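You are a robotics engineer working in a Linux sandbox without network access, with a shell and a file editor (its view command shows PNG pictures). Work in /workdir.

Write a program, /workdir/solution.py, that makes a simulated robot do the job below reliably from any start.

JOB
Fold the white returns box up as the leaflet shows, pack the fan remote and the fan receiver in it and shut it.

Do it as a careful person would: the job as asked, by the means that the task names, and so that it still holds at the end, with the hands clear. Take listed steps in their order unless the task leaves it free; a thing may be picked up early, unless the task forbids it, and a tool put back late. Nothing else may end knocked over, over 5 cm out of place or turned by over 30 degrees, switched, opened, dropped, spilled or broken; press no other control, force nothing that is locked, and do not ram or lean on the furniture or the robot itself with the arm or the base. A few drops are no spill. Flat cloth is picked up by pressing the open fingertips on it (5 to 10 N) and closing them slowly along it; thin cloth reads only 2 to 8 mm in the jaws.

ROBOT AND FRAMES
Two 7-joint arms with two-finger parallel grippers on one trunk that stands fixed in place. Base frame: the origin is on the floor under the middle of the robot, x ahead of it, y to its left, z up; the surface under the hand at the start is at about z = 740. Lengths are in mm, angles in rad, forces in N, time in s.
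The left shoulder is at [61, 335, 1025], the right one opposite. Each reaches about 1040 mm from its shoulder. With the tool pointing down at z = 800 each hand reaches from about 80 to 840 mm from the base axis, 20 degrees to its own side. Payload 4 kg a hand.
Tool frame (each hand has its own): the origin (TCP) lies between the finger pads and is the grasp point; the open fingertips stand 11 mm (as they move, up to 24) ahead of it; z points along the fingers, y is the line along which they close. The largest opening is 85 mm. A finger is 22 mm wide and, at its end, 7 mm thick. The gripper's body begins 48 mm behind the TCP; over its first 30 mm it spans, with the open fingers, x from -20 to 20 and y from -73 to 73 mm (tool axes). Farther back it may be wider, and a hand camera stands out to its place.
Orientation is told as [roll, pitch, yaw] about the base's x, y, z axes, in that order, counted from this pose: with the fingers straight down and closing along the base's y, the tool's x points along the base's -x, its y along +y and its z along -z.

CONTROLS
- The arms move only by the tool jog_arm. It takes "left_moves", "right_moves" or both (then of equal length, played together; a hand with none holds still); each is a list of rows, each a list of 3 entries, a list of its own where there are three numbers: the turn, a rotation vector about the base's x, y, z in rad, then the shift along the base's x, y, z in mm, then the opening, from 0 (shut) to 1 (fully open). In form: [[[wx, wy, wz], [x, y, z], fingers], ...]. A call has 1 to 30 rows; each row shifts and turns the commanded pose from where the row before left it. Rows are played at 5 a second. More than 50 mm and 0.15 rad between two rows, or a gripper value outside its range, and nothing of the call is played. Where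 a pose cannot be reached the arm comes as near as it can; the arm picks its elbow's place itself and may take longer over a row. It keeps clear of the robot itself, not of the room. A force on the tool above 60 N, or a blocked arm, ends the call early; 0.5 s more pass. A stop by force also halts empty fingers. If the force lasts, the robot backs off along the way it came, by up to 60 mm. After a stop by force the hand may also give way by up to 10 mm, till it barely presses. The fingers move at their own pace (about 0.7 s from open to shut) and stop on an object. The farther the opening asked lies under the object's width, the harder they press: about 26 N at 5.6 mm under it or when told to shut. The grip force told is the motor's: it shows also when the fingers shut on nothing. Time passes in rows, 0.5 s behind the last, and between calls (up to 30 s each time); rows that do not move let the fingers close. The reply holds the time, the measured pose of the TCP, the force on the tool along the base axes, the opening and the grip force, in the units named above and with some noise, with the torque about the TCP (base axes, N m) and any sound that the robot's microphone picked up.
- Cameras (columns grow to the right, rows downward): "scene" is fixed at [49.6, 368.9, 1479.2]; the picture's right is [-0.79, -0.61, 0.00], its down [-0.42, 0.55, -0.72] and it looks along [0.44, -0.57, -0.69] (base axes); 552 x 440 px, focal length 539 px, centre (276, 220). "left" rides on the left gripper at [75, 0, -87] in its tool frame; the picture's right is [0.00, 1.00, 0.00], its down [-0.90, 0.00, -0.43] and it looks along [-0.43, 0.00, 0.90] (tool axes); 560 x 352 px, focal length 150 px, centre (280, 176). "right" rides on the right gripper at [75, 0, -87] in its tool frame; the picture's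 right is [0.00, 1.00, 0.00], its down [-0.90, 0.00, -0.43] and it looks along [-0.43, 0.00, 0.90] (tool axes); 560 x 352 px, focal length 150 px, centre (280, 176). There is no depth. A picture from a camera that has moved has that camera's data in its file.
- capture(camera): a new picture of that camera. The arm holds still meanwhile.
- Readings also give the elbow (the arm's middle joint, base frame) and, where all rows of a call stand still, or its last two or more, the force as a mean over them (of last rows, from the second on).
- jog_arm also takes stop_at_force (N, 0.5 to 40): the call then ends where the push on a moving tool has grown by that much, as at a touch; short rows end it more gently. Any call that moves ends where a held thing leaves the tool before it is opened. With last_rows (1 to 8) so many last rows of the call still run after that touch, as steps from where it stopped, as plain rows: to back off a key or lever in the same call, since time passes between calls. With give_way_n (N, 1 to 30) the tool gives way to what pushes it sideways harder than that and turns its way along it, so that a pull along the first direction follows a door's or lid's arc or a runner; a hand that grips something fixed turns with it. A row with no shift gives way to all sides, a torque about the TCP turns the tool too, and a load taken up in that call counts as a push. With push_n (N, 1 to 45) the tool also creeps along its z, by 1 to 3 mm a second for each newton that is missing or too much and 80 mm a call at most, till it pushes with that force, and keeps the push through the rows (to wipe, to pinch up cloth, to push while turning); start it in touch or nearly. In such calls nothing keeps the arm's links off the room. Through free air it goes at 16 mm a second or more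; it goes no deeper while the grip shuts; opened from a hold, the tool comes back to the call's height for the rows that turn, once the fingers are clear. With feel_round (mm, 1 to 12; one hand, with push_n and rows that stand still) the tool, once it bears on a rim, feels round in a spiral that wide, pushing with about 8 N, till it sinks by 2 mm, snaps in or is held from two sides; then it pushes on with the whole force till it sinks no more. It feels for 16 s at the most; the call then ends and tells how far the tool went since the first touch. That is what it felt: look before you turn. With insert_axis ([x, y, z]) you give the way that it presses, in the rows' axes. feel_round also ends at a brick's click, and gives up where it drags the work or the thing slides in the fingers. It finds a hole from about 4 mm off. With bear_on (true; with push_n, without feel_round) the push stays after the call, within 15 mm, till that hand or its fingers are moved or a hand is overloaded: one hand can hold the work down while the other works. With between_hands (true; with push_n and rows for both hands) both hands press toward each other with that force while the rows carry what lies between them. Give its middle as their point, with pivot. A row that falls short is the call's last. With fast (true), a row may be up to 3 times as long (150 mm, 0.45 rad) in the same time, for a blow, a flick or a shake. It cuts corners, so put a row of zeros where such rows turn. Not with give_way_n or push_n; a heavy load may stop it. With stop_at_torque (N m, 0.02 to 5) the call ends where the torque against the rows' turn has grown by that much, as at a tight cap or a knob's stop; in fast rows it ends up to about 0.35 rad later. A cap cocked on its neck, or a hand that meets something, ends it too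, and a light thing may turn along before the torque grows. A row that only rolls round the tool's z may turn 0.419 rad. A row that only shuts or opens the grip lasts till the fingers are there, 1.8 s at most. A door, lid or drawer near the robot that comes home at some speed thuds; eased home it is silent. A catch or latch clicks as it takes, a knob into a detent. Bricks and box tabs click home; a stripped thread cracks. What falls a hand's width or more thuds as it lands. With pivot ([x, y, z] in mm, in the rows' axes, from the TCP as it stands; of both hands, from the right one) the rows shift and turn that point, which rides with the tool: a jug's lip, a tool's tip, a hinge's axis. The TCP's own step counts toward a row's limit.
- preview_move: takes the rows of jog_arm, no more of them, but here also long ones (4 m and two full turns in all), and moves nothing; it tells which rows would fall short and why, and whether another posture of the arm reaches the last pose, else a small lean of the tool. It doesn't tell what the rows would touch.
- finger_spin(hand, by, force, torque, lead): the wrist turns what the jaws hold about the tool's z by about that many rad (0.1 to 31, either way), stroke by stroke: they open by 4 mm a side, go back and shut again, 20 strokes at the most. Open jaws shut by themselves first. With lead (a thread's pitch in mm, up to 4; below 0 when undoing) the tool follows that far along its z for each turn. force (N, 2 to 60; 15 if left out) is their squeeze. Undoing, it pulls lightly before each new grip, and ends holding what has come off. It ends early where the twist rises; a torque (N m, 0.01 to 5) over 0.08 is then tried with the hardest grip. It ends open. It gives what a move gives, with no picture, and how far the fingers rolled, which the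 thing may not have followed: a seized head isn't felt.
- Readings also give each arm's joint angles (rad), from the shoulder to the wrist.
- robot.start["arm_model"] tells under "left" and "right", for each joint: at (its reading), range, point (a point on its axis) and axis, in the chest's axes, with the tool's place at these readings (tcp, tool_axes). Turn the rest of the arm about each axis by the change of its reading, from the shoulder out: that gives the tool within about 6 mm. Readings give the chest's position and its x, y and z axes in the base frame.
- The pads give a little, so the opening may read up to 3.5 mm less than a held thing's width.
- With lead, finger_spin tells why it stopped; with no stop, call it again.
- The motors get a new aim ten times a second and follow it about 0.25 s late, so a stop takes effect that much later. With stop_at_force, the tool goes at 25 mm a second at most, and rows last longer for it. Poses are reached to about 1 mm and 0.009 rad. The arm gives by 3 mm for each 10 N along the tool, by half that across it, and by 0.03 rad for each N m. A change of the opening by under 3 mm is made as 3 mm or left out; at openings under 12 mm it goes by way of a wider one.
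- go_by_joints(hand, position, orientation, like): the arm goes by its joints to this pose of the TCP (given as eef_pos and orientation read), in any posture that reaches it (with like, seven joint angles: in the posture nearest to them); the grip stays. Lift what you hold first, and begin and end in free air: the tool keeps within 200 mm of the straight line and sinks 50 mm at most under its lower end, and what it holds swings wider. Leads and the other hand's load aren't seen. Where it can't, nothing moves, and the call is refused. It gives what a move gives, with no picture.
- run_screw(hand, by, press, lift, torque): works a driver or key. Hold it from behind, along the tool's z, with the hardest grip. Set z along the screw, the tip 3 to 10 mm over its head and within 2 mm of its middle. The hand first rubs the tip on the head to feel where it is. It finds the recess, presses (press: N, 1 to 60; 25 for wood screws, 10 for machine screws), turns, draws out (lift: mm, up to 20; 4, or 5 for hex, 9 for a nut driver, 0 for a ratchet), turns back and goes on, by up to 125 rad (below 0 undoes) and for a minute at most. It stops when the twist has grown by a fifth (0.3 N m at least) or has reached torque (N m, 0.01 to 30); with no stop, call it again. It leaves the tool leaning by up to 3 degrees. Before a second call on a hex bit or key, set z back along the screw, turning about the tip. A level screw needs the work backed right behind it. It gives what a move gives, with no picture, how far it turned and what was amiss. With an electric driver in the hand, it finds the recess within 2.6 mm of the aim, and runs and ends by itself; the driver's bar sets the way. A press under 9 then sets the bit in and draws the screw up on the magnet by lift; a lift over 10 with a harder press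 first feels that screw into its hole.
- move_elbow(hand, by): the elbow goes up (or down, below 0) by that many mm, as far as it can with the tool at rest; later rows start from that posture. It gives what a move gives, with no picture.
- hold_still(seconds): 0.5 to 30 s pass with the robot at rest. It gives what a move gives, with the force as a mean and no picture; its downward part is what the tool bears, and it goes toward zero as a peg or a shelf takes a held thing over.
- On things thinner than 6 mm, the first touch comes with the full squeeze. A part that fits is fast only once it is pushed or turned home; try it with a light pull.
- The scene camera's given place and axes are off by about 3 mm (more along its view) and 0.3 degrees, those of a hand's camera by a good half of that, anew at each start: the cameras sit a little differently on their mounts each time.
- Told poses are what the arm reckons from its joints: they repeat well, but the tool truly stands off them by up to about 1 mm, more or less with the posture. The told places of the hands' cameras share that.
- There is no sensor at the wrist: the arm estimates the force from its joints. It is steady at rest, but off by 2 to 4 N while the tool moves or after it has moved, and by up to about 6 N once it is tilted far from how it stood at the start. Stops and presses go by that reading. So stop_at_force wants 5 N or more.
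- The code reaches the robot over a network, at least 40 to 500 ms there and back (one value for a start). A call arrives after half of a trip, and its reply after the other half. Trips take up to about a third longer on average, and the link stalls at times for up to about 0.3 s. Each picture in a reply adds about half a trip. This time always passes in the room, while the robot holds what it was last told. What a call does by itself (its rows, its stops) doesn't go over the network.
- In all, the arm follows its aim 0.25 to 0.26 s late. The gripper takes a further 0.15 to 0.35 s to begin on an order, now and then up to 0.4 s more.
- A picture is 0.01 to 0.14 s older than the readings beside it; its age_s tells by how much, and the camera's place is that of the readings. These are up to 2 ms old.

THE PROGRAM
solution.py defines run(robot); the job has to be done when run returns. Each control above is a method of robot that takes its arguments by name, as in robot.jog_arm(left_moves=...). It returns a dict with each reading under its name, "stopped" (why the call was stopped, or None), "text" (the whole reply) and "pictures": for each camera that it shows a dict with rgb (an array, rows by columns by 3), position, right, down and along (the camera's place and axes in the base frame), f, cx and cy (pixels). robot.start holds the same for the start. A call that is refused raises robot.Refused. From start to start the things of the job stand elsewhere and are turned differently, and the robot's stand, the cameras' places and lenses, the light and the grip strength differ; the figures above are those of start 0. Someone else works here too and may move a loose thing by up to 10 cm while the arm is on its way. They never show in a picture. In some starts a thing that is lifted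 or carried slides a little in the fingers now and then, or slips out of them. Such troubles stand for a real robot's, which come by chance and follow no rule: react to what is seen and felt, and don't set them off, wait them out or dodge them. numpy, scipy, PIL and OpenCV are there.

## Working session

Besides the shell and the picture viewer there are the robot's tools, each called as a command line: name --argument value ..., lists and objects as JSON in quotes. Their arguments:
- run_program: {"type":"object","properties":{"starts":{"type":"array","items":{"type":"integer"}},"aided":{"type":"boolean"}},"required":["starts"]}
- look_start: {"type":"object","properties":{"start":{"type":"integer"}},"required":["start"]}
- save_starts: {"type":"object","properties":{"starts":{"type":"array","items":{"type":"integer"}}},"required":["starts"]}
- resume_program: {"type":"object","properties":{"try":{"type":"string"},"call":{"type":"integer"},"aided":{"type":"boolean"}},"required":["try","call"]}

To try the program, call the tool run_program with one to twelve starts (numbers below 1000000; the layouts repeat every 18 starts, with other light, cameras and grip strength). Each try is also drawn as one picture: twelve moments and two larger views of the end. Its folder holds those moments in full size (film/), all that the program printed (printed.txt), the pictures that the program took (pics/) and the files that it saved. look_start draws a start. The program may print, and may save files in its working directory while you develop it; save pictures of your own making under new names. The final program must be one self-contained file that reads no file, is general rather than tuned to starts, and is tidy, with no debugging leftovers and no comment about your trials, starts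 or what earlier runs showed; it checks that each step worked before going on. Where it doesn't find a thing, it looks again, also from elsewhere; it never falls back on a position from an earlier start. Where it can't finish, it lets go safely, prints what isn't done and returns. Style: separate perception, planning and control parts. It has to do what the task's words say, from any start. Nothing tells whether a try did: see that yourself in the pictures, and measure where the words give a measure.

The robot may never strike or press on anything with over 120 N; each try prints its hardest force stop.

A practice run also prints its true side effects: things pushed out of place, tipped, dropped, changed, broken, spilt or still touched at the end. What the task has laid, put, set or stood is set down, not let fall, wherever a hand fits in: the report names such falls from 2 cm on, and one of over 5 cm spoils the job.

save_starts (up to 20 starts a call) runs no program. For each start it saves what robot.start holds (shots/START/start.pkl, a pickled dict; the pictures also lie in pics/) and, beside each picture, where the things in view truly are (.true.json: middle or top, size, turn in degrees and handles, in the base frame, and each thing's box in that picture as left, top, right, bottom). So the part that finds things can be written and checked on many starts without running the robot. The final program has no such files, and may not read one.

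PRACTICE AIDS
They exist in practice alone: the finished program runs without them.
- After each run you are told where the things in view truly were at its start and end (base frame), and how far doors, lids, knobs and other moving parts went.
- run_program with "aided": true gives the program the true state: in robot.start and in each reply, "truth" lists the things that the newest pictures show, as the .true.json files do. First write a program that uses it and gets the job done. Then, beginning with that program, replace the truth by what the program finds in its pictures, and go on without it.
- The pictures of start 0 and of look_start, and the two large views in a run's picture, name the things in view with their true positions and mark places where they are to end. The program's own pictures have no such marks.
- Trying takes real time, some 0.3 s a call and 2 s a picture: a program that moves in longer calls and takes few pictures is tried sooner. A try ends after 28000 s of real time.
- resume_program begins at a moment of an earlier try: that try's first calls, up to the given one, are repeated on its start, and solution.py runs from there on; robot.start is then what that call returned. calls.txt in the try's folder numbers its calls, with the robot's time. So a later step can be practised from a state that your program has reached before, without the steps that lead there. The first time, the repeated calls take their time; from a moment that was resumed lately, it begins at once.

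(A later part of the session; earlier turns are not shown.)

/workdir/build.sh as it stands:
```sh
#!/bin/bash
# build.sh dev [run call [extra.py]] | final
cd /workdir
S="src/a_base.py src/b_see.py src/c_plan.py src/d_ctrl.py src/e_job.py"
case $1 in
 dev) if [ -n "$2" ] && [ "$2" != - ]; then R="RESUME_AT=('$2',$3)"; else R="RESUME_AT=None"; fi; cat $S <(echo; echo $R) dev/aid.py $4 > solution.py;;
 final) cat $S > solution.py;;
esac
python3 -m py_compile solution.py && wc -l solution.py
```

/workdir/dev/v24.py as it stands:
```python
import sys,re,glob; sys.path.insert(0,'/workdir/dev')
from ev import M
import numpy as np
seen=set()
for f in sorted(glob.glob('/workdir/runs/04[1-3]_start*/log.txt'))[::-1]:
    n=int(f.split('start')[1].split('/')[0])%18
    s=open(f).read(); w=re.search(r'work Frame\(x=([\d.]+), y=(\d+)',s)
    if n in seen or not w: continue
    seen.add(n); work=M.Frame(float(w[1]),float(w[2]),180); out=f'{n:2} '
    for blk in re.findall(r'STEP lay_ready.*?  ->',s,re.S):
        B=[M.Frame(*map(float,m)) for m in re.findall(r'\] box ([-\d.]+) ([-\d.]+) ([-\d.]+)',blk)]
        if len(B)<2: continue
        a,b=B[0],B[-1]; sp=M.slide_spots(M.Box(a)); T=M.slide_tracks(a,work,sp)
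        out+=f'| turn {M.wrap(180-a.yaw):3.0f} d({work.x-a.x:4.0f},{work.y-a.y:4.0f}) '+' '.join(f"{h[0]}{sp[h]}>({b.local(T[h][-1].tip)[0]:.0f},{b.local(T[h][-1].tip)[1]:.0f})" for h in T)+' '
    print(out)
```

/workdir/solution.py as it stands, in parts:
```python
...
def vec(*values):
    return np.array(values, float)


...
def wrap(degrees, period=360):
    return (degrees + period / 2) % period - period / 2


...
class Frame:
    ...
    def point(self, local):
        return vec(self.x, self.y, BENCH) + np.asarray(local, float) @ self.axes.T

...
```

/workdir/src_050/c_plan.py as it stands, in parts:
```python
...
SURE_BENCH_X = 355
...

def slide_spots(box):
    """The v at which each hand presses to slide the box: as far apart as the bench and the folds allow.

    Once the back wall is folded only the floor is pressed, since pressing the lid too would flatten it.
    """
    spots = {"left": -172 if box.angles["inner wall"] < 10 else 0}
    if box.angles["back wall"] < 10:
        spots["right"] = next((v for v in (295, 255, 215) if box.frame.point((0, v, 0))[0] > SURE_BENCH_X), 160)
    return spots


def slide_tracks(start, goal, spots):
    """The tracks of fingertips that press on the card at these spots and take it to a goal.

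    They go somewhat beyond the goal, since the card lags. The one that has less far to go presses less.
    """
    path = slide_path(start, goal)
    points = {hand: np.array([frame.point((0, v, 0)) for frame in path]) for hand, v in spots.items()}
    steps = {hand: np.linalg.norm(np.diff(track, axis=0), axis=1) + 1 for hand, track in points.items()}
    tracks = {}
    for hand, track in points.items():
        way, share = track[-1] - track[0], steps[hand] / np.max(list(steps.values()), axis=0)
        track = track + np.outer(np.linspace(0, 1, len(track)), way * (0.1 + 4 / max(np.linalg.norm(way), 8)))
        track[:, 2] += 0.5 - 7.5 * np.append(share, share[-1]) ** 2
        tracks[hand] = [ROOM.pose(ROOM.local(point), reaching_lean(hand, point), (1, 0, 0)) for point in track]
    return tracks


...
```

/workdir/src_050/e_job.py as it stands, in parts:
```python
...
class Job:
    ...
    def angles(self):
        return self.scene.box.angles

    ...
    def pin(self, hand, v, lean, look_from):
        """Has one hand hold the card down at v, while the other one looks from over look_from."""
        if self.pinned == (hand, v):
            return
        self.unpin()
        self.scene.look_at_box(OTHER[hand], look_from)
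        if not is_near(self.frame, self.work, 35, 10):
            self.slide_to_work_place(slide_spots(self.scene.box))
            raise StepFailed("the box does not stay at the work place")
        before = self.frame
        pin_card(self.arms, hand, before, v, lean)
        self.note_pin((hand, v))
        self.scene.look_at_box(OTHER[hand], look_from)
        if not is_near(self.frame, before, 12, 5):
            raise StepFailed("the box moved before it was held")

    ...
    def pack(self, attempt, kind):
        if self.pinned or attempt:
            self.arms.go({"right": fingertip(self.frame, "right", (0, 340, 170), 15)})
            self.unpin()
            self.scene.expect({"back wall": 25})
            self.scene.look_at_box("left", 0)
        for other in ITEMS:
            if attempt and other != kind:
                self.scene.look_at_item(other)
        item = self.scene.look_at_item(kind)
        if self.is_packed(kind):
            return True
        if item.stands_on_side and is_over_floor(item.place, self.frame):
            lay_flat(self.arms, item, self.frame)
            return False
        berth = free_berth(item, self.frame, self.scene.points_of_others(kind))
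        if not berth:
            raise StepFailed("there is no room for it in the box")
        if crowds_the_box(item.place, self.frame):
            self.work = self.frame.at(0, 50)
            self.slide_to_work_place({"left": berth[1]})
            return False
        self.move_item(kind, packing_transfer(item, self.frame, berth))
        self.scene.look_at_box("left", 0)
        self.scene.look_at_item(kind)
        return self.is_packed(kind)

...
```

```bash
cd /workdir && python3 - <<'EOF'
def sub(p,pairs):
    s=open(p).read()
    for a,b in pairs:
        assert s.count(a)>=1,(p,a)
        s=s.replace(a,b)
    open(p,'w').write(s)
s=open('src/c_plan.py').read()
a=s.index('def slide_spots(box):'); b=s.index('def slide_tracks')
s=s[:a]+'''def slide_spots(box, goal):
    """The u and v at which each hand presses to slide the box: far apart, as the bench and the folds allow.

    The left finger starts short of its spot by as much as it will creep on the card. Once the back
    wall is folded only the floor is pressed, since pressing the lid too would flatten it.
    """
    frame = box.frame
    creep = vec(np.clip(wrap(goal.yaw - frame.yaw), -55, 55), -0.18 * max(0, goal.y - frame.y))
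    spots = {"left": vec(0, -172 if box.angles["inner wall"] < 10 else 0) - creep}
    if box.angles["back wall"] < 10:
        spots["right"] = (0, next((v for v in (295, 255, 215) if frame.point((0, v, 0))[0] > SURE_BENCH_X), 160))
    return spots


'''+s[b:]
open('src/c_plan.py','w').write(s)
sub('src/c_plan.py',[("np.array([frame.point((0, v, 0)) for frame in path]) for hand, v in spots.items()}","np.array([frame.point((*spot, 0)) for frame in path]) for hand, spot in spots.items()}")])
sub('src/e_job.py',[("slide_spots(self.scene.box))","slide_spots(self.scene.box, self.work))"),('{"left": berth[1]}','{"left": (0, berth[1])}')])
EOF
sed -i 's/sp=M.slide_spots(M.Box(a))/sp=M.slide_spots(M.Box(a),work)/; s/{h\[0\]}{sp\[h\]}>/{h[0]}({sp[h][0]:.0f},{sp[h][1]:.0f})>/; s/04\[1-3\]_start/053_start/' dev/v24.py
./build.sh final; awk 'length>120' solution.py; sed -n 44,70p dev/mock.py | cut -c1-220; timeout 560 python3 dev/mock.py 17 0 2>&1 | grep "^[0-9]" | cut -c1-900
```

```text
1668 solution.py
        t=T.get('box leaflet')
        if not t: return np.zeros((0,3))
        return M.Frame(*t['centre'][:2],t['yaw']).point(M.cuboid(np.linspace(-210,210,19),np.linspace(-96,96,9),(0,)))
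    M.find_clutter=cl
    job=M.Job(r)
    for name,*step in job.steps():
        r.step=step[0].__name__; t=r.t
        try: job.carry_out(*step)
        except M.GaveUp as e: print(i,'GAVE UP',name,e)
        if verbose: print(name,round(r.t-t))
    print(i,'t',round(r.t),'calls',r.n,'pics',r.pics,'work',job.work,[(k,v) for k,v in worst.items() if v[0]<0.12])
if __name__=='__main__':
    for i in map(int,sys.argv[1:]): dry(i,len(sys.argv)==2)
17 t 506 calls 228 pics 42 work Frame(x=470.0, y=10, yaw=180) [(('inner_wall', 'left'), (np.float64(-0.09), 'press', array([484.,  83., 743.]), array([0.85, 0.9 , 0.  , 2.25, 2.29, 0.73, 3.14])))]
0 t 507 calls 228 pics 42 work Frame(x=470.0, y=10, yaw=180) [(('inner_wall', 'left'), (np.float64(-0.09), 'press', array([484.,  83., 743.]), array([0.85, 0.9 , 0.  , 2.25, 2.29, 0.73, 3.14])))]
```

```bash
cd /workdir && cp -r src src_053 && ./build.sh dev
```

```text
1794 solution.py
```

run_program --starts '[110,111,112,113,114,115,116,117,118,119,125,126]'

```text
start 110: the program ran to its end; ended at 492 s after 223 calls; force stops 0; side effects: none; picture: runs/053_start110/film.png
truly, at the start (base frame, mm): white returns box middle [410.0, -247.0, 741.0], turned 179.0 degrees; fan remote middle [614.0, 37.0, 748.0], turned 13.0 degrees; white returns box inside top [410.0, -249.0, 743.0], turned 179.0 degrees; fan receiver middle [355.0, 59.0, 749.0], turned 24.0 degrees; white returns box left lid wing middle [510.0, -453.0, 741.0], turned to 0.0 degrees (shut 90.0, open 0.0); white returns box left back ear middle [522.0, -351.0, 741.0], turned to 0.0 degrees (shut 90.0, open 0.0); white returns box lid middle [408.0, -449.0, 741.0], turned to 0.0 degrees (shut 90.0, open 0.0); white returns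 box back wall middle [409.0, -351.0, 741.0], turned to -0.0 degrees (shut 90.0, open 0.0); box leaflet middle [730.0, -401.0, 873.0], turned -96.0 degrees; white returns box lid flap middle [407.0, -542.0, 741.0], turned to 0.0 degrees (shut 90.0, open 0.0); white returns box left side middle [523.0, -248.0, 741.0], turned to -0.0 degrees (shut 90.0, open 0.0); white returns box right lid wing middle [305.0, -451.0, 741.0], turned to 0.0 degrees (shut 90.0, open 0.0); white returns box right back ear middle [296.0, -349.0, 741.0], turned to 0.0 degrees (shut 90.0, open 0.0); white returns box right side middle [297.0, -246.0, 741.0], turned to -0.0 degrees (shut 90.0, open 0.0); white returns box left front ear middle [524.0, -146.0, 741.0], turned to -0.0 degrees (shut 90.0, open 0.0); white returns box front wall middle [411.0, -144.0, 741.0], turned to -0.0 degrees (shut 90.0, open 0.0)
truly, at the end (base frame, mm): white returns box wall top middle [462.0, 84.0, 795.0], turned to 83.1 degrees (shut 90.0, open 0.0); white returns box front wall middle [462.0, 87.0, 768.0], turned to 89.5 degrees (shut 90.0, open 0.0); white returns box lid flap middle [462.0, 75.0, 773.0], turned to 87.6 degrees (shut 90.0, open 0.0); white returns box inner wall middle [462.0, 80.0, 769.0], turned to 96.1 degrees (shut 90.0, open 0.0); white returns box back wall middle [470.0, -67.0, 768.0], turned to 87.7 degrees (shut 90.0, open 0.0); white returns box lid middle [466.0, 3.0, 795.0], turned to 92.1 degrees (shut 90.0, open 0.0); white returns box right lid wing middle [383.0, 2.0, 775.0], turned to 88.8 degrees (shut 90.0, open 0.0); white returns box right side middle [379.0, 6.0, 768.0], turned to 89.2 degrees (shut 90.0, open 0.0); white returns box left lid wing middle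 [548.0, 11.0, 775.0], turned to 87.9 degrees (shut 90.0, open 0.0); white returns box left side middle [552.0, 15.0, 768.0], turned to 89.2 degrees (shut 90.0, open 0.0); box leaflet middle [730.0, -401.0, 873.0], turned -96.0 degrees
truly, parts that move: white returns box left lid wing turns from 90 (shut) to 0 (open) degrees: 0 at the start, 0 to 161.9 on the way, 87.9 at the end; white returns box left back ear turns from 90 (shut) to 0 (open) degrees: 0 at the start, -8.7 to 172 on the way, 89.5 at the end; white returns box lid turns from 90 (shut) to 0 (open) degrees: 0 at the start, 0 to 92.1 on the way, 92.1 at the end; white returns box back wall turns from 90 (shut) to 0 (open) degrees: -0 at the start, -0 to 90.5 on the way, 87.7 at the end; white returns box lid flap turns from 90 (shut) to 0 (open) degrees: 0 at the start, 0 to 105.1 on the way, 87.6 at the end; white returns box left side turns from 90 (shut) to 0 (open) degrees: -0 at the start, -0 to 138.8 on the way, 89.2 at the end; white returns box right lid wing turns from 90 (shut) to 0 (open) degrees: 0 at the start, 0 to 163.5 on the way, 88.8 at the end; white returns box right back ear turns from 90 (shut) to 0 (open) degrees: 0 at the start, -13.7 to 172 on the way, 89.4 at the end
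The box is folded, packed and shut.
real 2467 angles

start 111: the program ran to its end; ended at 496 s after 230 calls; force stops 0; side effects: none; picture: runs/053_start111/film.png
truly, at the start (base frame, mm): white returns box middle [375.0, -408.0, 741.0], turned -160.0 degrees; fan remote middle [459.0, -66.0, 748.0], turned 89.0 degrees; white returns box inside top [376.0, -410.0, 743.0], turned -160.0 degrees; fan receiver middle [577.0, 136.0, 749.0], turned 109.0 degrees; white returns box left back ear middle [516.0, -466.0, 741.0], turned to 0.0 degrees (shut 90.0, open 0.0); white returns box left lid wing middle [541.0, -566.0, 741.0], turned to 0.0 degrees (shut 90.0, open 0.0); white returns box back wall middle [410.0, -505.0, 741.0], turned to -0.0 degrees (shut 90.0, open 0.0); white returns box lid middle [443.0, -598.0, 741.0], turned to 0.0 degrees (shut 90.0, open 0.0); white returns box left side middle [482.0, -370.0, 741.0], turned to -0.0 degrees (shut 90.0, open 0.0); white returns box lid flap middle [475.0, -685.0, 741.0], turned to 0.0 degrees (shut 90.0, open 0.0); white returns box right lid wing middle [348.0, -635.0, 741.0], turned to 0.0 degrees (shut 90.0, open 0.0); white returns box right back ear middle [304.0, -543.0, 741.0], turned to 0.0 degrees (shut 90.0, open 0.0); box leaflet middle [720.0, -309.0, 873.0], turned -86.0 degrees; white returns box inner wall middle [321.0, -255.0, 741.0], turned to -0.0 degrees (shut 90.0, open 0.0); white returns box right side middle [269.0, -446.0, 741.0], turned to -0.0 degrees (shut 90.0, open 0.0); white returns box left front ear middle [447.0, -273.0, 741.0], turned to -0.0 degrees (shut 90.0, open 0.0)
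truly, at the end (base frame, mm): white returns box wall top middle [428.0, 84.0, 795.0], turned to 83.9 degrees (shut 90.0, open 0.0); white returns box front wall middle [428.0, 87.0, 768.0], turned to 89.5 degrees (shut 90.0, open 0.0); white returns box lid flap middle [428.0, 76.0, 772.0], turned to 87.3 degrees (shut 90.0, open 0.0); white returns box inner wall middle [428.0, 80.0, 769.0], turned to 95.3 degrees (shut 90.0, open 0.0); white returns box back wall middle [430.0, -67.0, 768.0], turned to 87.6 degrees (shut 90.0, open 0.0); white returns box lid middle [429.0, 3.0, 794.0], turned to 92.4 degrees (shut 90.0, open 0.0); white returns box right lid wing middle [347.0, 6.0, 774.0], turned to 90.0 degrees (shut 90.0, open 0.0); white returns box right side middle [343.0, 9.0, 768.0], turned to 89.3 degrees (shut 90.0, open 0.0); white returns box left lid wing middle [512.0, 8.0, 774.0], turned to 89.1 degrees (shut 90.0, open 0.0); white returns box left side middle [516.0, 12.0, 768.0], turned to 89.3 degrees (shut 90.0, open 0.0); box leaflet middle [720.0, -309.0, 873.0], turned -86.0 degrees
truly, parts that move: white returns box left back ear turns from 90 (shut) to 0 (open) degrees: 0 at the start, -10.4 to 172 on the way, 89.6 at the end; white returns box left lid wing turns from 90 (shut) to 0 (open) degrees: 0 at the start, 0 to 164.5 on the way, 89.1 at the end; white returns box back wall turns from 90 (shut) to 0 (open) degrees: -0 at the start, -0 to 90.5 on the way, 87.6 at the end; white returns box lid turns from 90 (shut) to 0 (open) degrees: 0 at the start, 0 to 92.4 on the way, 92.4 at the end; white returns box left side turns from 90 (shut) to 0 (open) degrees: -0 at the start, -0 to 139.7 on the way, 89.3 at the end; white returns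 box lid flap turns from 90 (shut) to 0 (open) degrees: 0 at the start, 0 to 105.4 on the way, 87.3 at the end; white returns box right lid wing turns from 90 (shut) to 0 (open) degrees: 0 at the start, 0 to 165.7 on the way, 90 at the end; white returns box right back ear turns from 90 (shut) to 0 (open) degrees: 0 at the start, -12.2 to 172 on the way, 89.6 at the end
retry lay_ready  0 # 37
The box is folded, packed and shut.
real 2565 angles

start 112: the program ran to its end; ended at 505 s after 237 calls; force stops 0; side effects: none; picture: runs/053_start112/film.png
truly, at the start (base frame, mm): white returns box middle [409.0, -276.0, 741.0], turned -158.0 degrees; fan remote middle [477.0, -4.0, 748.0], turned -112.0 degrees; white returns box inside top [409.0, -277.0, 743.0], turned -158.0 degrees; fan receiver middle [595.0, 105.0, 749.0], turned -131.0 degrees; box leaflet middle [722.0, -387.0, 873.0], turned -73.0 degrees; white returns box left lid wing middle [579.0, -428.0, 741.0], turned to 0.0 degrees (shut 90.0, open 0.0); white returns box lid middle [483.0, -463.0, 741.0], turned to 0.0 degrees (shut 90.0, open 0.0); white returns box back wall middle [447.0, -372.0, 741.0], turned to -0.0 degrees (shut 90.0, open 0.0); white returns box left back ear middle [552.0, -329.0, 741.0], turned to 0.0 degrees (shut 90.0, open 0.0); white returns box lid flap middle [517.0, -550.0, 741.0], turned to 0.0 degrees (shut 90.0, open 0.0); white returns box right lid wing middle [389.0, -503.0, 741.0], turned to 0.0 degrees (shut 90.0, open 0.0); white returns box right back ear middle [341.0, -413.0, 741.0], turned to 0.0 degrees (shut 90.0, open 0.0); white returns box left side middle [514.0, -234.0, 741.0], turned to -0.0 degrees (shut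 90.0, open 0.0); white returns box left front ear middle [476.0, -139.0, 741.0], turned to -0.0 degrees (shut 90.0, open 0.0); white returns box right side middle [304.0, -317.0, 741.0], turned to -0.0 degrees (shut 90.0, open 0.0); white returns box inner wall middle [349.0, -124.0, 741.0], turned to -0.0 degrees (shut 90.0, open 0.0)
truly, at the end (base frame, mm): white returns box wall top middle [399.0, 83.0, 795.0], turned to 83.0 degrees (shut 90.0, open 0.0); white returns box front wall middle [399.0, 86.0, 768.0], turned to 89.5 degrees (shut 90.0, open 0.0); white returns box lid flap middle [400.0, 74.0, 771.0], turned to 87.0 degrees (shut 90.0, open 0.0); white returns box inner wall middle [400.0, 79.0, 769.0], turned to 96.2 degrees (shut 90.0, open 0.0); white returns box back wall middle [407.0, -68.0, 768.0], turned to 87.6 degrees (shut 90.0, open 0.0); white returns box left front ear middle [457.0, 86.0, 768.0], turned to 89.6 degrees (shut 90.0, open 0.0); white returns box lid middle [403.0, 2.0, 794.0], turned to 92.8 degrees (shut 90.0, open 0.0); white returns box right lid wing middle [321.0, 1.0, 774.0], turned to 89.4 degrees (shut 90.0, open 0.0); white returns box right side middle [316.0, 5.0, 768.0], turned to 89.3 degrees (shut 90.0, open 0.0); white returns box left lid wing middle [486.0, 10.0, 774.0], turned to 88.9 degrees (shut 90.0, open 0.0); white returns box left side middle [490.0, 14.0, 768.0], turned to 89.3 degrees (shut 90.0, open 0.0); box leaflet middle [722.0, -387.0, 873.0], turned -73.0 degrees
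truly, parts that move: white returns box left lid wing turns from 90 (shut) to 0 (open) degrees: 0 at the start, 0 to 164.7 on the way, 88.9 at the end; white returns box lid turns from 90 (shut) to 0 (open) degrees: 0 at the start, 0 to 92.8 on the way, 92.8 at the end; white returns box back wall turns from 90 (shut) to 0 (open) degrees: -0 at the start, -0 to 90.5 on the way, 87.6 at the end; white returns box left back ear turns from 90 (shut) to 0 (open) degrees: 0 at the start, -8.2 to 172 on the way, 89.6 at the end; white returns box lid flap turns from 90 (shut) to 0 (open) degrees: 0 at the start, 0 to 107.6 on the way, 87 at the end; white returns box right lid wing turns from 90 (shut) to 0 (open) degrees: 0 at the start, 0 to 165.3 on the way, 89.4 at the end; white returns box right back ear turns from 90 (shut) to 0 (open) degrees: 0 at the start, -12.4 to 172 on the way, 89.6 at the end; white returns box left side turns from 90 (shut) to 0 (open) degrees: -0 at the start, -0 to 138.6 on the way, 89.3 at the end
  failed: the fan receiver does not stay where it was seen
retry clear_work_place  0 # 7
retry lay_ready  0 # 44
The box is folded, packed and shut.
real 2527 angles

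start 113: the program ran to its end; ended at 489 s after 232 calls; force stops 0; side effects: none; picture: runs/053_start113/film.png
truly, at the start (base frame, mm): white returns box middle [447.0, -110.0, 741.0], turned -152.0 degrees; fan remote middle [395.0, 141.0, 748.0], turned 152.0 degrees; white returns box inside top [447.0, -112.0, 743.0], turned -152.0 degrees; fan receiver middle [625.0, 156.0, 749.0], turned -103.0 degrees; white returns box back wall middle [494.0, -202.0, 741.0], turned to -0.0 degrees (shut 90.0, open 0.0); white returns box left back ear middle [594.0, -149.0, 741.0], turned to 0.0 degrees (shut 90.0, open 0.0); white returns box left side middle [547.0, -58.0, 741.0], turned to -0.0 degrees (shut 90.0, open 0.0); white returns box lid middle [540.0, -289.0, 741.0], turned to 0.0 degrees (shut 90.0, open 0.0); white returns box left lid wing middle [632.0, -244.0, 741.0], turned to 0.0 degrees (shut 90.0, open 0.0); white returns box right back ear middle [394.0, -254.0, 741.0], turned to 0.0 degrees (shut 90.0, open 0.0); white returns box right side middle [346.0, -163.0, 741.0], turned to 0.0 degrees (shut 90.0, open 0.0); white returns box right lid wing middle [451.0, -339.0, 741.0], turned to 0.0 degrees (shut 90.0, open 0.0); white returns box front wall middle [399.0, -19.0, 741.0], turned to -0.0 degrees (shut 90.0, open 0.0); white returns box left front ear middle [499.0, 33.0, 741.0], turned to -0.0 degrees (shut 90.0, open 0.0); white returns box lid flap middle [583.0, -372.0, 741.0], turned to 0.0 degrees (shut 90.0, open 0.0); white returns box inner wall middle [371.0, 34.0, 741.0], turned to -0.0 degrees (shut 90.0, open 0.0)
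truly, at the end (base frame, mm): white returns box wall top middle [464.0, 86.0, 795.0], turned to 86.4 degrees (shut 90.0, open 0.0); white returns box front wall middle [464.0, 90.0, 768.0], turned to 89.5 degrees (shut 90.0, open 0.0); white returns box lid flap middle [465.0, 78.0, 772.0], turned to 87.3 degrees (shut 90.0, open 0.0); white returns box inner wall middle [465.0, 83.0, 769.0], turned to 92.8 degrees (shut 90.0, open 0.0); white returns box back wall middle [477.0, -64.0, 768.0], turned to 87.7 degrees (shut 90.0, open 0.0); white returns box lid middle [471.0, 6.0, 794.0], turned to 92.5 degrees (shut 90.0, open 0.0); white returns box right lid wing middle [389.0, 2.0, 774.0], turned to 88.6 degrees (shut 90.0, open 0.0); white returns box right side middle [384.0, 6.0, 768.0], turned to 89.3 degrees (shut 90.0, open 0.0); white returns box left lid wing middle [553.0, 16.0, 774.0], turned to 89.0 degrees (shut 90.0, open 0.0); white returns box left side middle [557.0, 20.0, 768.0], turned to 89.3 degrees (shut 90.0, open 0.0); box leaflet middle [811.0, -86.0, 873.0], turned -86.0 degrees
truly, parts that move: white returns box back wall turns from 90 (shut) to 0 (open) degrees: -0 at the start, -0 to 90.5 on the way, 87.7 at the end; white returns box left back ear turns from 90 (shut) to 0 (open) degrees: 0 at the start, -10.4 to 172 on the way, 89.4 at the end; white returns box left side turns from 90 (shut) to 0 (open) degrees: -0 at the start, -0 to 139.7 on the way, 89.3 at the end; white returns box lid turns from 90 (shut) to 0 (open) degrees: 0 at the start, 0 to 92.5 on the way, 92.5 at the end; white returns box left lid wing turns from 90 (shut) to 0 (open) degrees: 0 at the start, 0 to 165.4 on the way, 89 at the end; white returns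 box right back ear turns from 90 (shut) to 0 (open) degrees: 0 at the start, -11.4 to 172 on the way, 89.4 at the end; white returns box right side turns from 90 (shut) to 0 (open) degrees: 0 at the start, 0 to 140.1 on the way, 89.3 at the end; white returns box right lid wing turns from 90 (shut) to 0 (open) degrees: 0 at the start, 0 to 163.8 on the way, 88.6 at the end
  failed: the fan remote does not stay where it was seen
retry clear_work_place  0 # 20
The box is folded, packed and shut.
real 2180 angles

start 114: the program ran to its end; ended at 559 s after 222 calls; force stops 0; side effects: none; picture: runs/053_start114/film.png
truly, at the start (base frame, mm): white returns box middle [385.0, -211.0, 741.0], turned -174.0 degrees; fan remote middle [295.0, 85.0, 748.0], turned 86.0 degrees; white returns box inside top [385.0, -212.0, 743.0], turned -174.0 degrees; fan receiver middle [345.0, 279.0, 749.0], turned -31.0 degrees; white returns box left side middle [497.0, -198.0, 741.0], turned to -0.0 degrees (shut 90.0, open 0.0); box leaflet middle [727.0, -239.0, 873.0], turned -88.0 degrees; white returns box left back ear middle [508.0, -300.0, 741.0], turned to 0.0 degrees (shut 90.0, open 0.0); white returns box left front ear middle [486.0, -96.0, 741.0], turned to -0.0 degrees (shut 90.0, open 0.0); white returns box back wall middle [396.0, -313.0, 741.0], turned to -0.0 degrees (shut 90.0, open 0.0); white returns box front wall middle [373.0, -108.0, 741.0], turned to -0.0 degrees (shut 90.0, open 0.0); white returns box wall top middle [370.0, -78.0, 741.0], turned to -0.0 degrees (shut 90.0, open 0.0); white returns box left lid wing middle [509.0, -403.0, 741.0], turned to 0.0 degrees (shut 90.0, open 0.0); white returns box inner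 wall middle [367.0, -49.0, 741.0], turned to -0.0 degrees (shut 90.0, open 0.0); white returns box lid middle [407.0, -411.0, 741.0], turned to 0.0 degrees (shut 90.0, open 0.0); white returns box right side middle [272.0, -223.0, 741.0], turned to -0.0 degrees (shut 90.0, open 0.0); white returns box right back ear middle [283.0, -325.0, 741.0], turned to 0.0 degrees (shut 90.0, open 0.0)
truly, at the end (base frame, mm): white returns box wall top middle [436.0, 86.0, 795.0], turned to 85.0 degrees (shut 90.0, open 0.0); white returns box lid flap middle [436.0, 78.0, 774.0], turned to 88.3 degrees (shut 90.0, open 0.0); white returns box front wall middle [436.0, 89.0, 768.0], turned to 89.5 degrees (shut 90.0, open 0.0); white returns box inner wall middle [436.0, 82.0, 769.0], turned to 94.2 degrees (shut 90.0, open 0.0); white returns box back wall middle [443.0, -65.0, 768.0], turned to 88.1 degrees (shut 90.0, open 0.0); white returns box lid middle [440.0, 6.0, 795.0], turned to 91.4 degrees (shut 90.0, open 0.0); white returns box right lid wing middle [358.0, 6.0, 775.0], turned to 91.8 degrees (shut 90.0, open 0.0); white returns box right side middle [353.0, 9.0, 768.0], turned to 89.2 degrees (shut 90.0, open 0.0); white returns box left lid wing middle [521.0, 13.0, 775.0], turned to 90.4 degrees (shut 90.0, open 0.0); white returns box left side middle [526.0, 17.0, 768.0], turned to 89.2 degrees (shut 90.0, open 0.0); box leaflet middle [727.0, -239.0, 873.0], turned -88.0 degrees
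truly, parts that move: white returns box left side turns from 90 (shut) to 0 (open) degrees: -0 at the start, -0 to 138.8 on the way, 89.2 at the end; white returns box left back ear turns from 90 (shut) to 0 (open) degrees: 0 at the start, -8.7 to 172 on the way, 89.5 at the end; white returns box left front ear turns from 90 (shut) to 0 (open) degrees: -0 at the start, -8.7 to 172 on the way, 89.6 at the end; white returns box back wall turns from 90 (shut) to 0 (open) degrees: -0 at the start, -0 to 90.5 on the way, 88.1 at the end; white returns box front wall turns from 90 (shut) to 0 (open) degrees: -0 at the start, -0 to 90.6 on the way, 89.5 at the end; white returns box wall top turns from 90 (shut) to 0 (open) degrees: -0 at the start, -0.1 to 86.4 on the way, 85 at the end; white returns box left lid wing turns from 90 (shut) to 0 (open) degrees: 0 at the start, 0 to 163.3 on the way, 90.4 at the end; white returns box inner wall turns from 90 (shut) to 0 (open) degrees: -0 at the start, -0 to 122.2 on the way, 94.2 at the end
The box is folded, packed and shut.
real 2499 angles

start 115: the program ran to its end; ended at 524 s after 224 calls; force stops 0; side effects: none; picture: runs/053_start115/film.png
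truly, at the start (base frame, mm): white returns box middle [500.0, -250.0, 741.0], turned 169.0 degrees; fan remote middle [578.0, 10.0, 748.0], turned 62.0 degrees; white returns box inside top [500.0, -251.0, 743.0], turned 169.0 degrees; fan receiver middle [631.0, 224.0, 749.0], turned -33.0 degrees; white returns box back wall middle [480.0, -351.0, 741.0], turned to -0.0 degrees (shut 90.0, open 0.0); white returns box left back ear middle [591.0, -373.0, 741.0], turned to 0.0 degrees (shut 90.0, open 0.0); white returns box left side middle [611.0, -272.0, 741.0], turned to -0.0 degrees (shut 90.0, open 0.0); white returns box lid middle [460.0, -447.0, 741.0], turned to 0.0 degrees (shut 90.0, open 0.0); white returns box left lid wing middle [560.0, -471.0, 741.0], turned to 0.0 degrees (shut 90.0, open 0.0); white returns box front wall middle [521.0, -149.0, 741.0], turned to -0.0 degrees (shut 90.0, open 0.0); white returns box left front ear middle [631.0, -172.0, 741.0], turned to -0.0 degrees (shut 90.0, open 0.0); white returns box right back ear middle [369.0, -328.0, 741.0], turned to 0.0 degrees (shut 90.0, open 0.0); white returns box right side middle [389.0, -227.0, 741.0], turned to -0.0 degrees (shut 90.0, open 0.0); white returns box wall top middle [527.0, -119.0, 741.0], turned to -0.0 degrees (shut 90.0, open 0.0); white returns box inner wall middle [533.0, -90.0, 741.0], turned to -0.0 degrees (shut 90.0, open 0.0); box leaflet middle [826.0, -249.0, 873.0], turned -76.0 degrees
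truly, at the end (base frame, mm): white returns box middle [482.0, 11.0, 741.0], turned -179.0 degrees; white returns box wall top middle [481.0, 85.0, 795.0], turned to 85.8 degrees (shut 90.0, open 0.0); white returns box front wall middle [481.0, 88.0, 768.0], turned to 89.5 degrees (shut 90.0, open 0.0); white returns box lid flap middle [481.0, 77.0, 773.0], turned to 87.4 degrees (shut 90.0, open 0.0); white returns box inner wall middle [481.0, 81.0, 769.0], turned to 93.4 degrees (shut 90.0, open 0.0); white returns box back wall middle [483.0, -66.0, 768.0], turned to 87.6 degrees (shut 90.0, open 0.0); white returns box lid middle [482.0, 4.0, 795.0], turned to 92.3 degrees (shut 90.0, open 0.0); white returns box right lid wing middle [400.0, 6.0, 774.0], turned to 91.0 degrees (shut 90.0, open 0.0); white returns box right side middle [395.0, 10.0, 768.0], turned to 89.3 degrees (shut 90.0, open 0.0); white returns box left lid wing middle [564.0, 9.0, 774.0], turned to 90.5 degrees (shut 90.0, open 0.0); white returns box left side middle [569.0, 13.0, 768.0], turned to 89.3 degrees (shut 90.0, open 0.0); box leaflet middle [826.0, -249.0, 873.0], turned -76.0 degrees
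truly, parts that move: white returns box back wall turns from 90 (shut) to 0 (open) degrees: -0 at the start, -0 to 90.5 on the way, 87.6 at the end; white returns box left back ear turns from 90 (shut) to 0 (open) degrees: 0 at the start, -9.4 to 172 on the way, 89.4 at the end; white returns box left side turns from 90 (shut) to 0 (open) degrees: -0 at the start, -0 to 139.2 on the way, 89.3 at the end; white returns box lid turns from 90 (shut) to 0 (open) degrees: 0 at the start, 0 to 92.3 on the way, 92.3 at the end; white returns box left lid wing turns from 90 (shut) to 0 (open) degrees: 0 at the start, 0 to 163.9 on the way, 90.5 at the end; white returns box front wall turns from 90 (shut) to 0 (open) degrees: -0 at the start, -0 to 91.8 on the way, 89.5 at the end; white returns box left front ear turns from 90 (shut) to 0 (open) degrees: -0 at the start, -9.5 to 172 on the way, 89.6 at the end; white returns box right back ear turns from 90 (shut) to 0 (open) degrees: 0 at the start, -11.6 to 172 on the way, 89.4 at the end
The box is folded, packed and shut.
real 2398 angles

start 116: the program ran to its end; ended at 494 s after 232 calls; force stops 0; side effects: none; picture: runs/053_start116/film.png
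truly, at the start (base frame, mm): white returns box middle [587.0, -195.0, 741.0], turned 155.0 degrees; fan remote middle [725.0, 81.0, 748.0], turned -100.0 degrees; white returns box inside top [587.0, -197.0, 743.0], turned 155.0 degrees; fan receiver middle [533.0, 199.0, 749.0], turned -32.0 degrees; white returns box right front ear middle [529.0, -54.0, 741.0], turned to -0.0 degrees (shut 90.0, open 0.0); white returns box right back ear middle [441.0, -239.0, 741.0], turned to 0.0 degrees (shut 90.0, open 0.0); white returns box back wall middle [543.0, -288.0, 741.0], turned to -0.0 degrees (shut 90.0, open 0.0); white returns box right side middle [485.0, -147.0, 741.0], turned to -0.0 degrees (shut 90.0, open 0.0); white returns box inner wall middle [657.0, -48.0, 741.0], turned to -0.0 degrees (shut 90.0, open 0.0); white returns box wall top middle [645.0, -75.0, 741.0], turned to -0.0 degrees (shut 90.0, open 0.0); white returns box right lid wing middle [407.0, -336.0, 741.0], turned to 0.0 degrees (shut 90.0, open 0.0); white returns box lid middle [501.0, -377.0, 741.0], turned to 0.0 degrees (shut 90.0, open 0.0); white returns box front wall middle [632.0, -102.0, 741.0], turned to -0.0 degrees (shut 90.0, open 0.0); white returns box left back ear middle [645.0, -336.0, 741.0], turned to 0.0 degrees (shut 90.0, open 0.0); white returns box left side middle [689.0, -244.0, 741.0], turned to -0.0 degrees (shut 90.0, open 0.0); white returns box left lid wing middle [592.0, -424.0, 741.0], turned to 0.0 degrees (shut 90.0, open 0.0)
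truly, at the end (base frame, mm): white returns box wall top middle [478.0, 82.0, 795.0], turned to 84.0 degrees (shut 90.0, open 0.0); white returns box front wall middle [478.0, 86.0, 768.0], turned to 89.5 degrees (shut 90.0, open 0.0); white returns box lid flap middle [478.0, 74.0, 773.0], turned to 87.5 degrees (shut 90.0, open 0.0); white returns box inner wall middle [478.0, 79.0, 769.0], turned to 95.2 degrees (shut 90.0, open 0.0); white returns box back wall middle [482.0, -69.0, 768.0], turned to 87.6 degrees (shut 90.0, open 0.0); white returns box left front ear middle [536.0, 84.0, 768.0], turned to 89.6 degrees (shut 90.0, open 0.0); white returns box lid middle [480.0, 2.0, 795.0], turned to 92.3 degrees (shut 90.0, open 0.0); white returns box right lid wing middle [398.0, 3.0, 774.0], turned to 88.5 degrees (shut 90.0, open 0.0); white returns box right side middle [393.0, 7.0, 768.0], turned to 89.3 degrees (shut 90.0, open 0.0); white returns box left lid wing middle [562.0, 7.0, 774.0], turned to 89.2 degrees (shut 90.0, open 0.0); white returns box left side middle [567.0, 11.0, 768.0], turned to 89.3 degrees (shut 90.0, open 0.0); box leaflet middle [869.0, -224.0, 873.0], turned -84.0 degrees
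truly, parts that move: white returns box right front ear turns from 90 (shut) to 0 (open) degrees: -0 at the start, -12.2 to 172 on the way, 89.6 at the end; white returns box right back ear turns from 90 (shut) to 0 (open) degrees: 0 at the start, -12.2 to 172 on the way, 89.4 at the end; white returns box back wall turns from 90 (shut) to 0 (open) degrees: -0 at the start, -0 to 90.5 on the way, 87.6 at the end; white returns box right side turns from 90 (shut) to 0 (open) degrees: -0 at the start, -0 to 140.5 on the way, 89.3 at the end; white returns box inner wall turns from 90 (shut) to 0 (open) degrees: -0 at the start, -0 to 122 on the way, 95.2 at the end; white returns box wall top turns from 90 (shut) to 0 (open) degrees: -0 at the start, -0.1 to 85 on the way, 84 at the end; white returns box right lid wing turns from 90 (shut) to 0 (open) degrees: 0 at the start, 0 to 163.2 on the way, 88.5 at the end; white returns box lid turns from 90 (shut) to 0 (open) degrees: 0 at the start, 0 to 92.3 on the way, 92.3 at the end
retry lay_ready  0 # 37
The box is folded, packed and shut.
real 2559 angles

start 117: the program ran to its end; ended at 490 s after 223 calls; force stops 0; side effects: none; picture: runs/053_start117/film.png
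truly, at the start (base frame, mm): white returns box middle [370.0, -334.0, 741.0], turned 166.0 degrees; fan remote middle [480.0, -44.0, 748.0], turned -92.0 degrees; white returns box inside top [370.0, -336.0, 743.0], turned 166.0 degrees; fan receiver middle [433.0, 189.0, 749.0], turned 129.0 degrees; white returns box left lid wing middle [421.0, -557.0, 741.0], turned to 0.0 degrees (shut 90.0, open 0.0); white returns box left back ear middle [456.0, -461.0, 741.0], turned to 0.0 degrees (shut 90.0, open 0.0); white returns box lid middle [322.0, -530.0, 741.0], turned to 0.0 degrees (shut 90.0, open 0.0); white returns box inner wall middle [409.0, -176.0, 741.0], turned to -0.0 degrees (shut 90.0, open 0.0); white returns box lid flap middle [300.0, -620.0, 741.0], turned to 0.0 degrees (shut 90.0, open 0.0); white returns box back wall middle [346.0, -434.0, 741.0], turned to -0.0 degrees (shut 90.0, open 0.0); white returns box left side middle [480.0, -361.0, 741.0], turned to -0.0 degrees (shut 90.0, open 0.0); white returns box wall top middle [402.0, -205.0, 741.0], turned to -0.0 degrees (shut 90.0, open 0.0); white returns box front wall middle [395.0, -234.0, 741.0], turned to -0.0 degrees (shut 90.0, open 0.0); white returns box right lid wing middle [222.0, -508.0, 741.0], turned to 0.0 degrees (shut 90.0, open 0.0); white returns box right front ear middle [285.0, -208.0, 741.0], turned to -0.0 degrees (shut 90.0, open 0.0); white returns box left front ear middle [505.0, -262.0, 741.0], turned to -0.0 degrees (shut 90.0, open 0.0)
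truly, at the end (base frame, mm): white returns box wall top middle [466.0, 78.0, 795.0], turned to 85.0 degrees (shut 90.0, open 0.0); white returns box front wall middle [466.0, 81.0, 768.0], turned to 89.5 degrees (shut 90.0, open 0.0); white returns box lid flap middle [466.0, 70.0, 773.0], turned to 89.5 degrees (shut 90.0, open 0.0); white returns box inner wall middle [466.0, 74.0, 769.0], turned to 94.2 degrees (shut 90.0, open 0.0); white returns box back wall middle [467.0, -73.0, 768.0], turned to 89.3 degrees (shut 90.0, open 0.0); white returns box left front ear middle [524.0, 78.0, 768.0], turned to 89.6 degrees (shut 90.0, open 0.0); white returns box lid middle [466.0, -1.0, 795.0], turned to 90.6 degrees (shut 90.0, open 0.0); white returns box right lid wing middle [384.0, 2.0, 774.0], turned to 89.7 degrees (shut 90.0, open 0.0); white returns box right side middle [380.0, 4.0, 768.0], turned to 89.2 degrees (shut 90.0, open 0.0); white returns box left lid wing middle [548.0, 2.0, 774.0], turned to 89.8 degrees (shut 90.0, open 0.0); white returns box left side middle [553.0, 5.0, 768.0], turned to 89.2 degrees (shut 90.0, open 0.0); box leaflet middle [740.0, -332.0, 873.0], turned -87.0 degrees
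truly, parts that move: white returns box left lid wing turns from 90 (shut) to 0 (open) degrees: 0 at the start, 0 to 165.2 on the way, 89.8 at the end; white returns box left back ear turns from 90 (shut) to 0 (open) degrees: 0 at the start, -10.7 to 172 on the way, 89.6 at the end; white returns box lid turns from 90 (shut) to 0 (open) degrees: 0 at the start, 0 to 90.6 on the way, 90.6 at the end; white returns box inner wall turns from 90 (shut) to 0 (open) degrees: -0 at the start, -0 to 123.7 on the way, 94.2 at the end; white returns box lid flap turns from 90 (shut) to 0 (open) degrees: 0 at the start, 0 to 105.4 on the way, 89.5 at the end; white returns box back wall turns from 90 (shut) to 0 (open) degrees: -0 at the start, -0 to 90.5 on the way, 89.3 at the end; white returns box left side turns from 90 (shut) to 0 (open) degrees: -0 at the start, -0 to 139.8 on the way, 89.2 at the end; white returns box wall top turns from 90 (shut) to 0 (open) degrees: -0 at the start, -0.1 to 86.3 on the way, 85 at the end
The box is folded, packed and shut.
real 2354 angles

start 118: the program ran to its end; ended at 590 s after 232 calls; force stops 0; side effects: none; picture: runs/053_start118/film.png
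truly, at the start (base frame, mm): white returns box middle [480.0, -197.0, 741.0], turned 142.0 degrees; fan remote middle [516.0, 171.0, 748.0], turned 85.0 degrees; white returns box inside top [479.0, -198.0, 743.0], turned 142.0 degrees; fan receiver middle [342.0, 135.0, 749.0], turned 45.0 degrees; white returns box back wall middle [416.0, -278.0, 741.0], turned to -0.0 degrees (shut 90.0, open 0.0); white returns box left side middle [569.0, -267.0, 741.0], turned to -0.0 degrees (shut 90.0, open 0.0); white returns box left back ear middle [505.0, -348.0, 741.0], turned to 0.0 degrees (shut 90.0, open 0.0); white returns box front wall middle [544.0, -116.0, 741.0], turned to -0.0 degrees (shut 90.0, open 0.0); white returns box right side middle [392.0, -127.0, 741.0], turned to -0.0 degrees (shut 90.0, open 0.0); white returns box left front ear middle [632.0, -187.0, 741.0], turned to -0.0 degrees (shut 90.0, open 0.0); white returns box right back ear middle [328.0, -207.0, 741.0], turned to 0.0 degrees (shut 90.0, open 0.0); white returns box wall top middle [563.0, -93.0, 741.0], turned to -0.0 degrees (shut 90.0, open 0.0); white returns box lid middle [355.0, -355.0, 741.0], turned to 0.0 degrees (shut 90.0, open 0.0); white returns box right front ear middle [455.0, -46.0, 741.0], turned to -0.0 degrees (shut 90.0, open 0.0); white returns box left lid wing middle [433.0, -421.0, 741.0], turned to 0.0 degrees (shut 90.0, open 0.0); white returns box inner wall middle [581.0, -70.0, 741.0], turned to -0.0 degrees (shut 90.0, open 0.0)
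truly, at the end (base frame, mm): white returns box wall top middle [484.0, 84.0, 795.0], turned to 84.9 degrees (shut 90.0, open 0.0); white returns box lid flap middle [484.0, 76.0, 774.0], turned to 88.0 degrees (shut 90.0, open 0.0); white returns box front wall middle [484.0, 87.0, 768.0], turned to 89.5 degrees (shut 90.0, open 0.0); white returns box inner wall middle [484.0, 80.0, 769.0], turned to 94.3 degrees (shut 90.0, open 0.0); white returns box back wall middle [485.0, -67.0, 768.0], turned to 87.6 degrees (shut 90.0, open 0.0); white returns box lid middle [484.0, 3.0, 795.0], turned to 91.7 degrees (shut 90.0, open 0.0); white returns box right lid wing middle [403.0, 6.0, 775.0], turned to 91.5 degrees (shut 90.0, open 0.0); white returns box right side middle [397.0, 10.0, 768.0], turned to 89.2 degrees (shut 90.0, open 0.0); white returns box left lid wing middle [566.0, 7.0, 775.0], turned to 90.6 degrees (shut 90.0, open 0.0); white returns box left side middle [571.0, 11.0, 768.0], turned to 89.2 degrees (shut 90.0, open 0.0); box leaflet middle [787.0, -181.0, 873.0], turned -89.0 degrees
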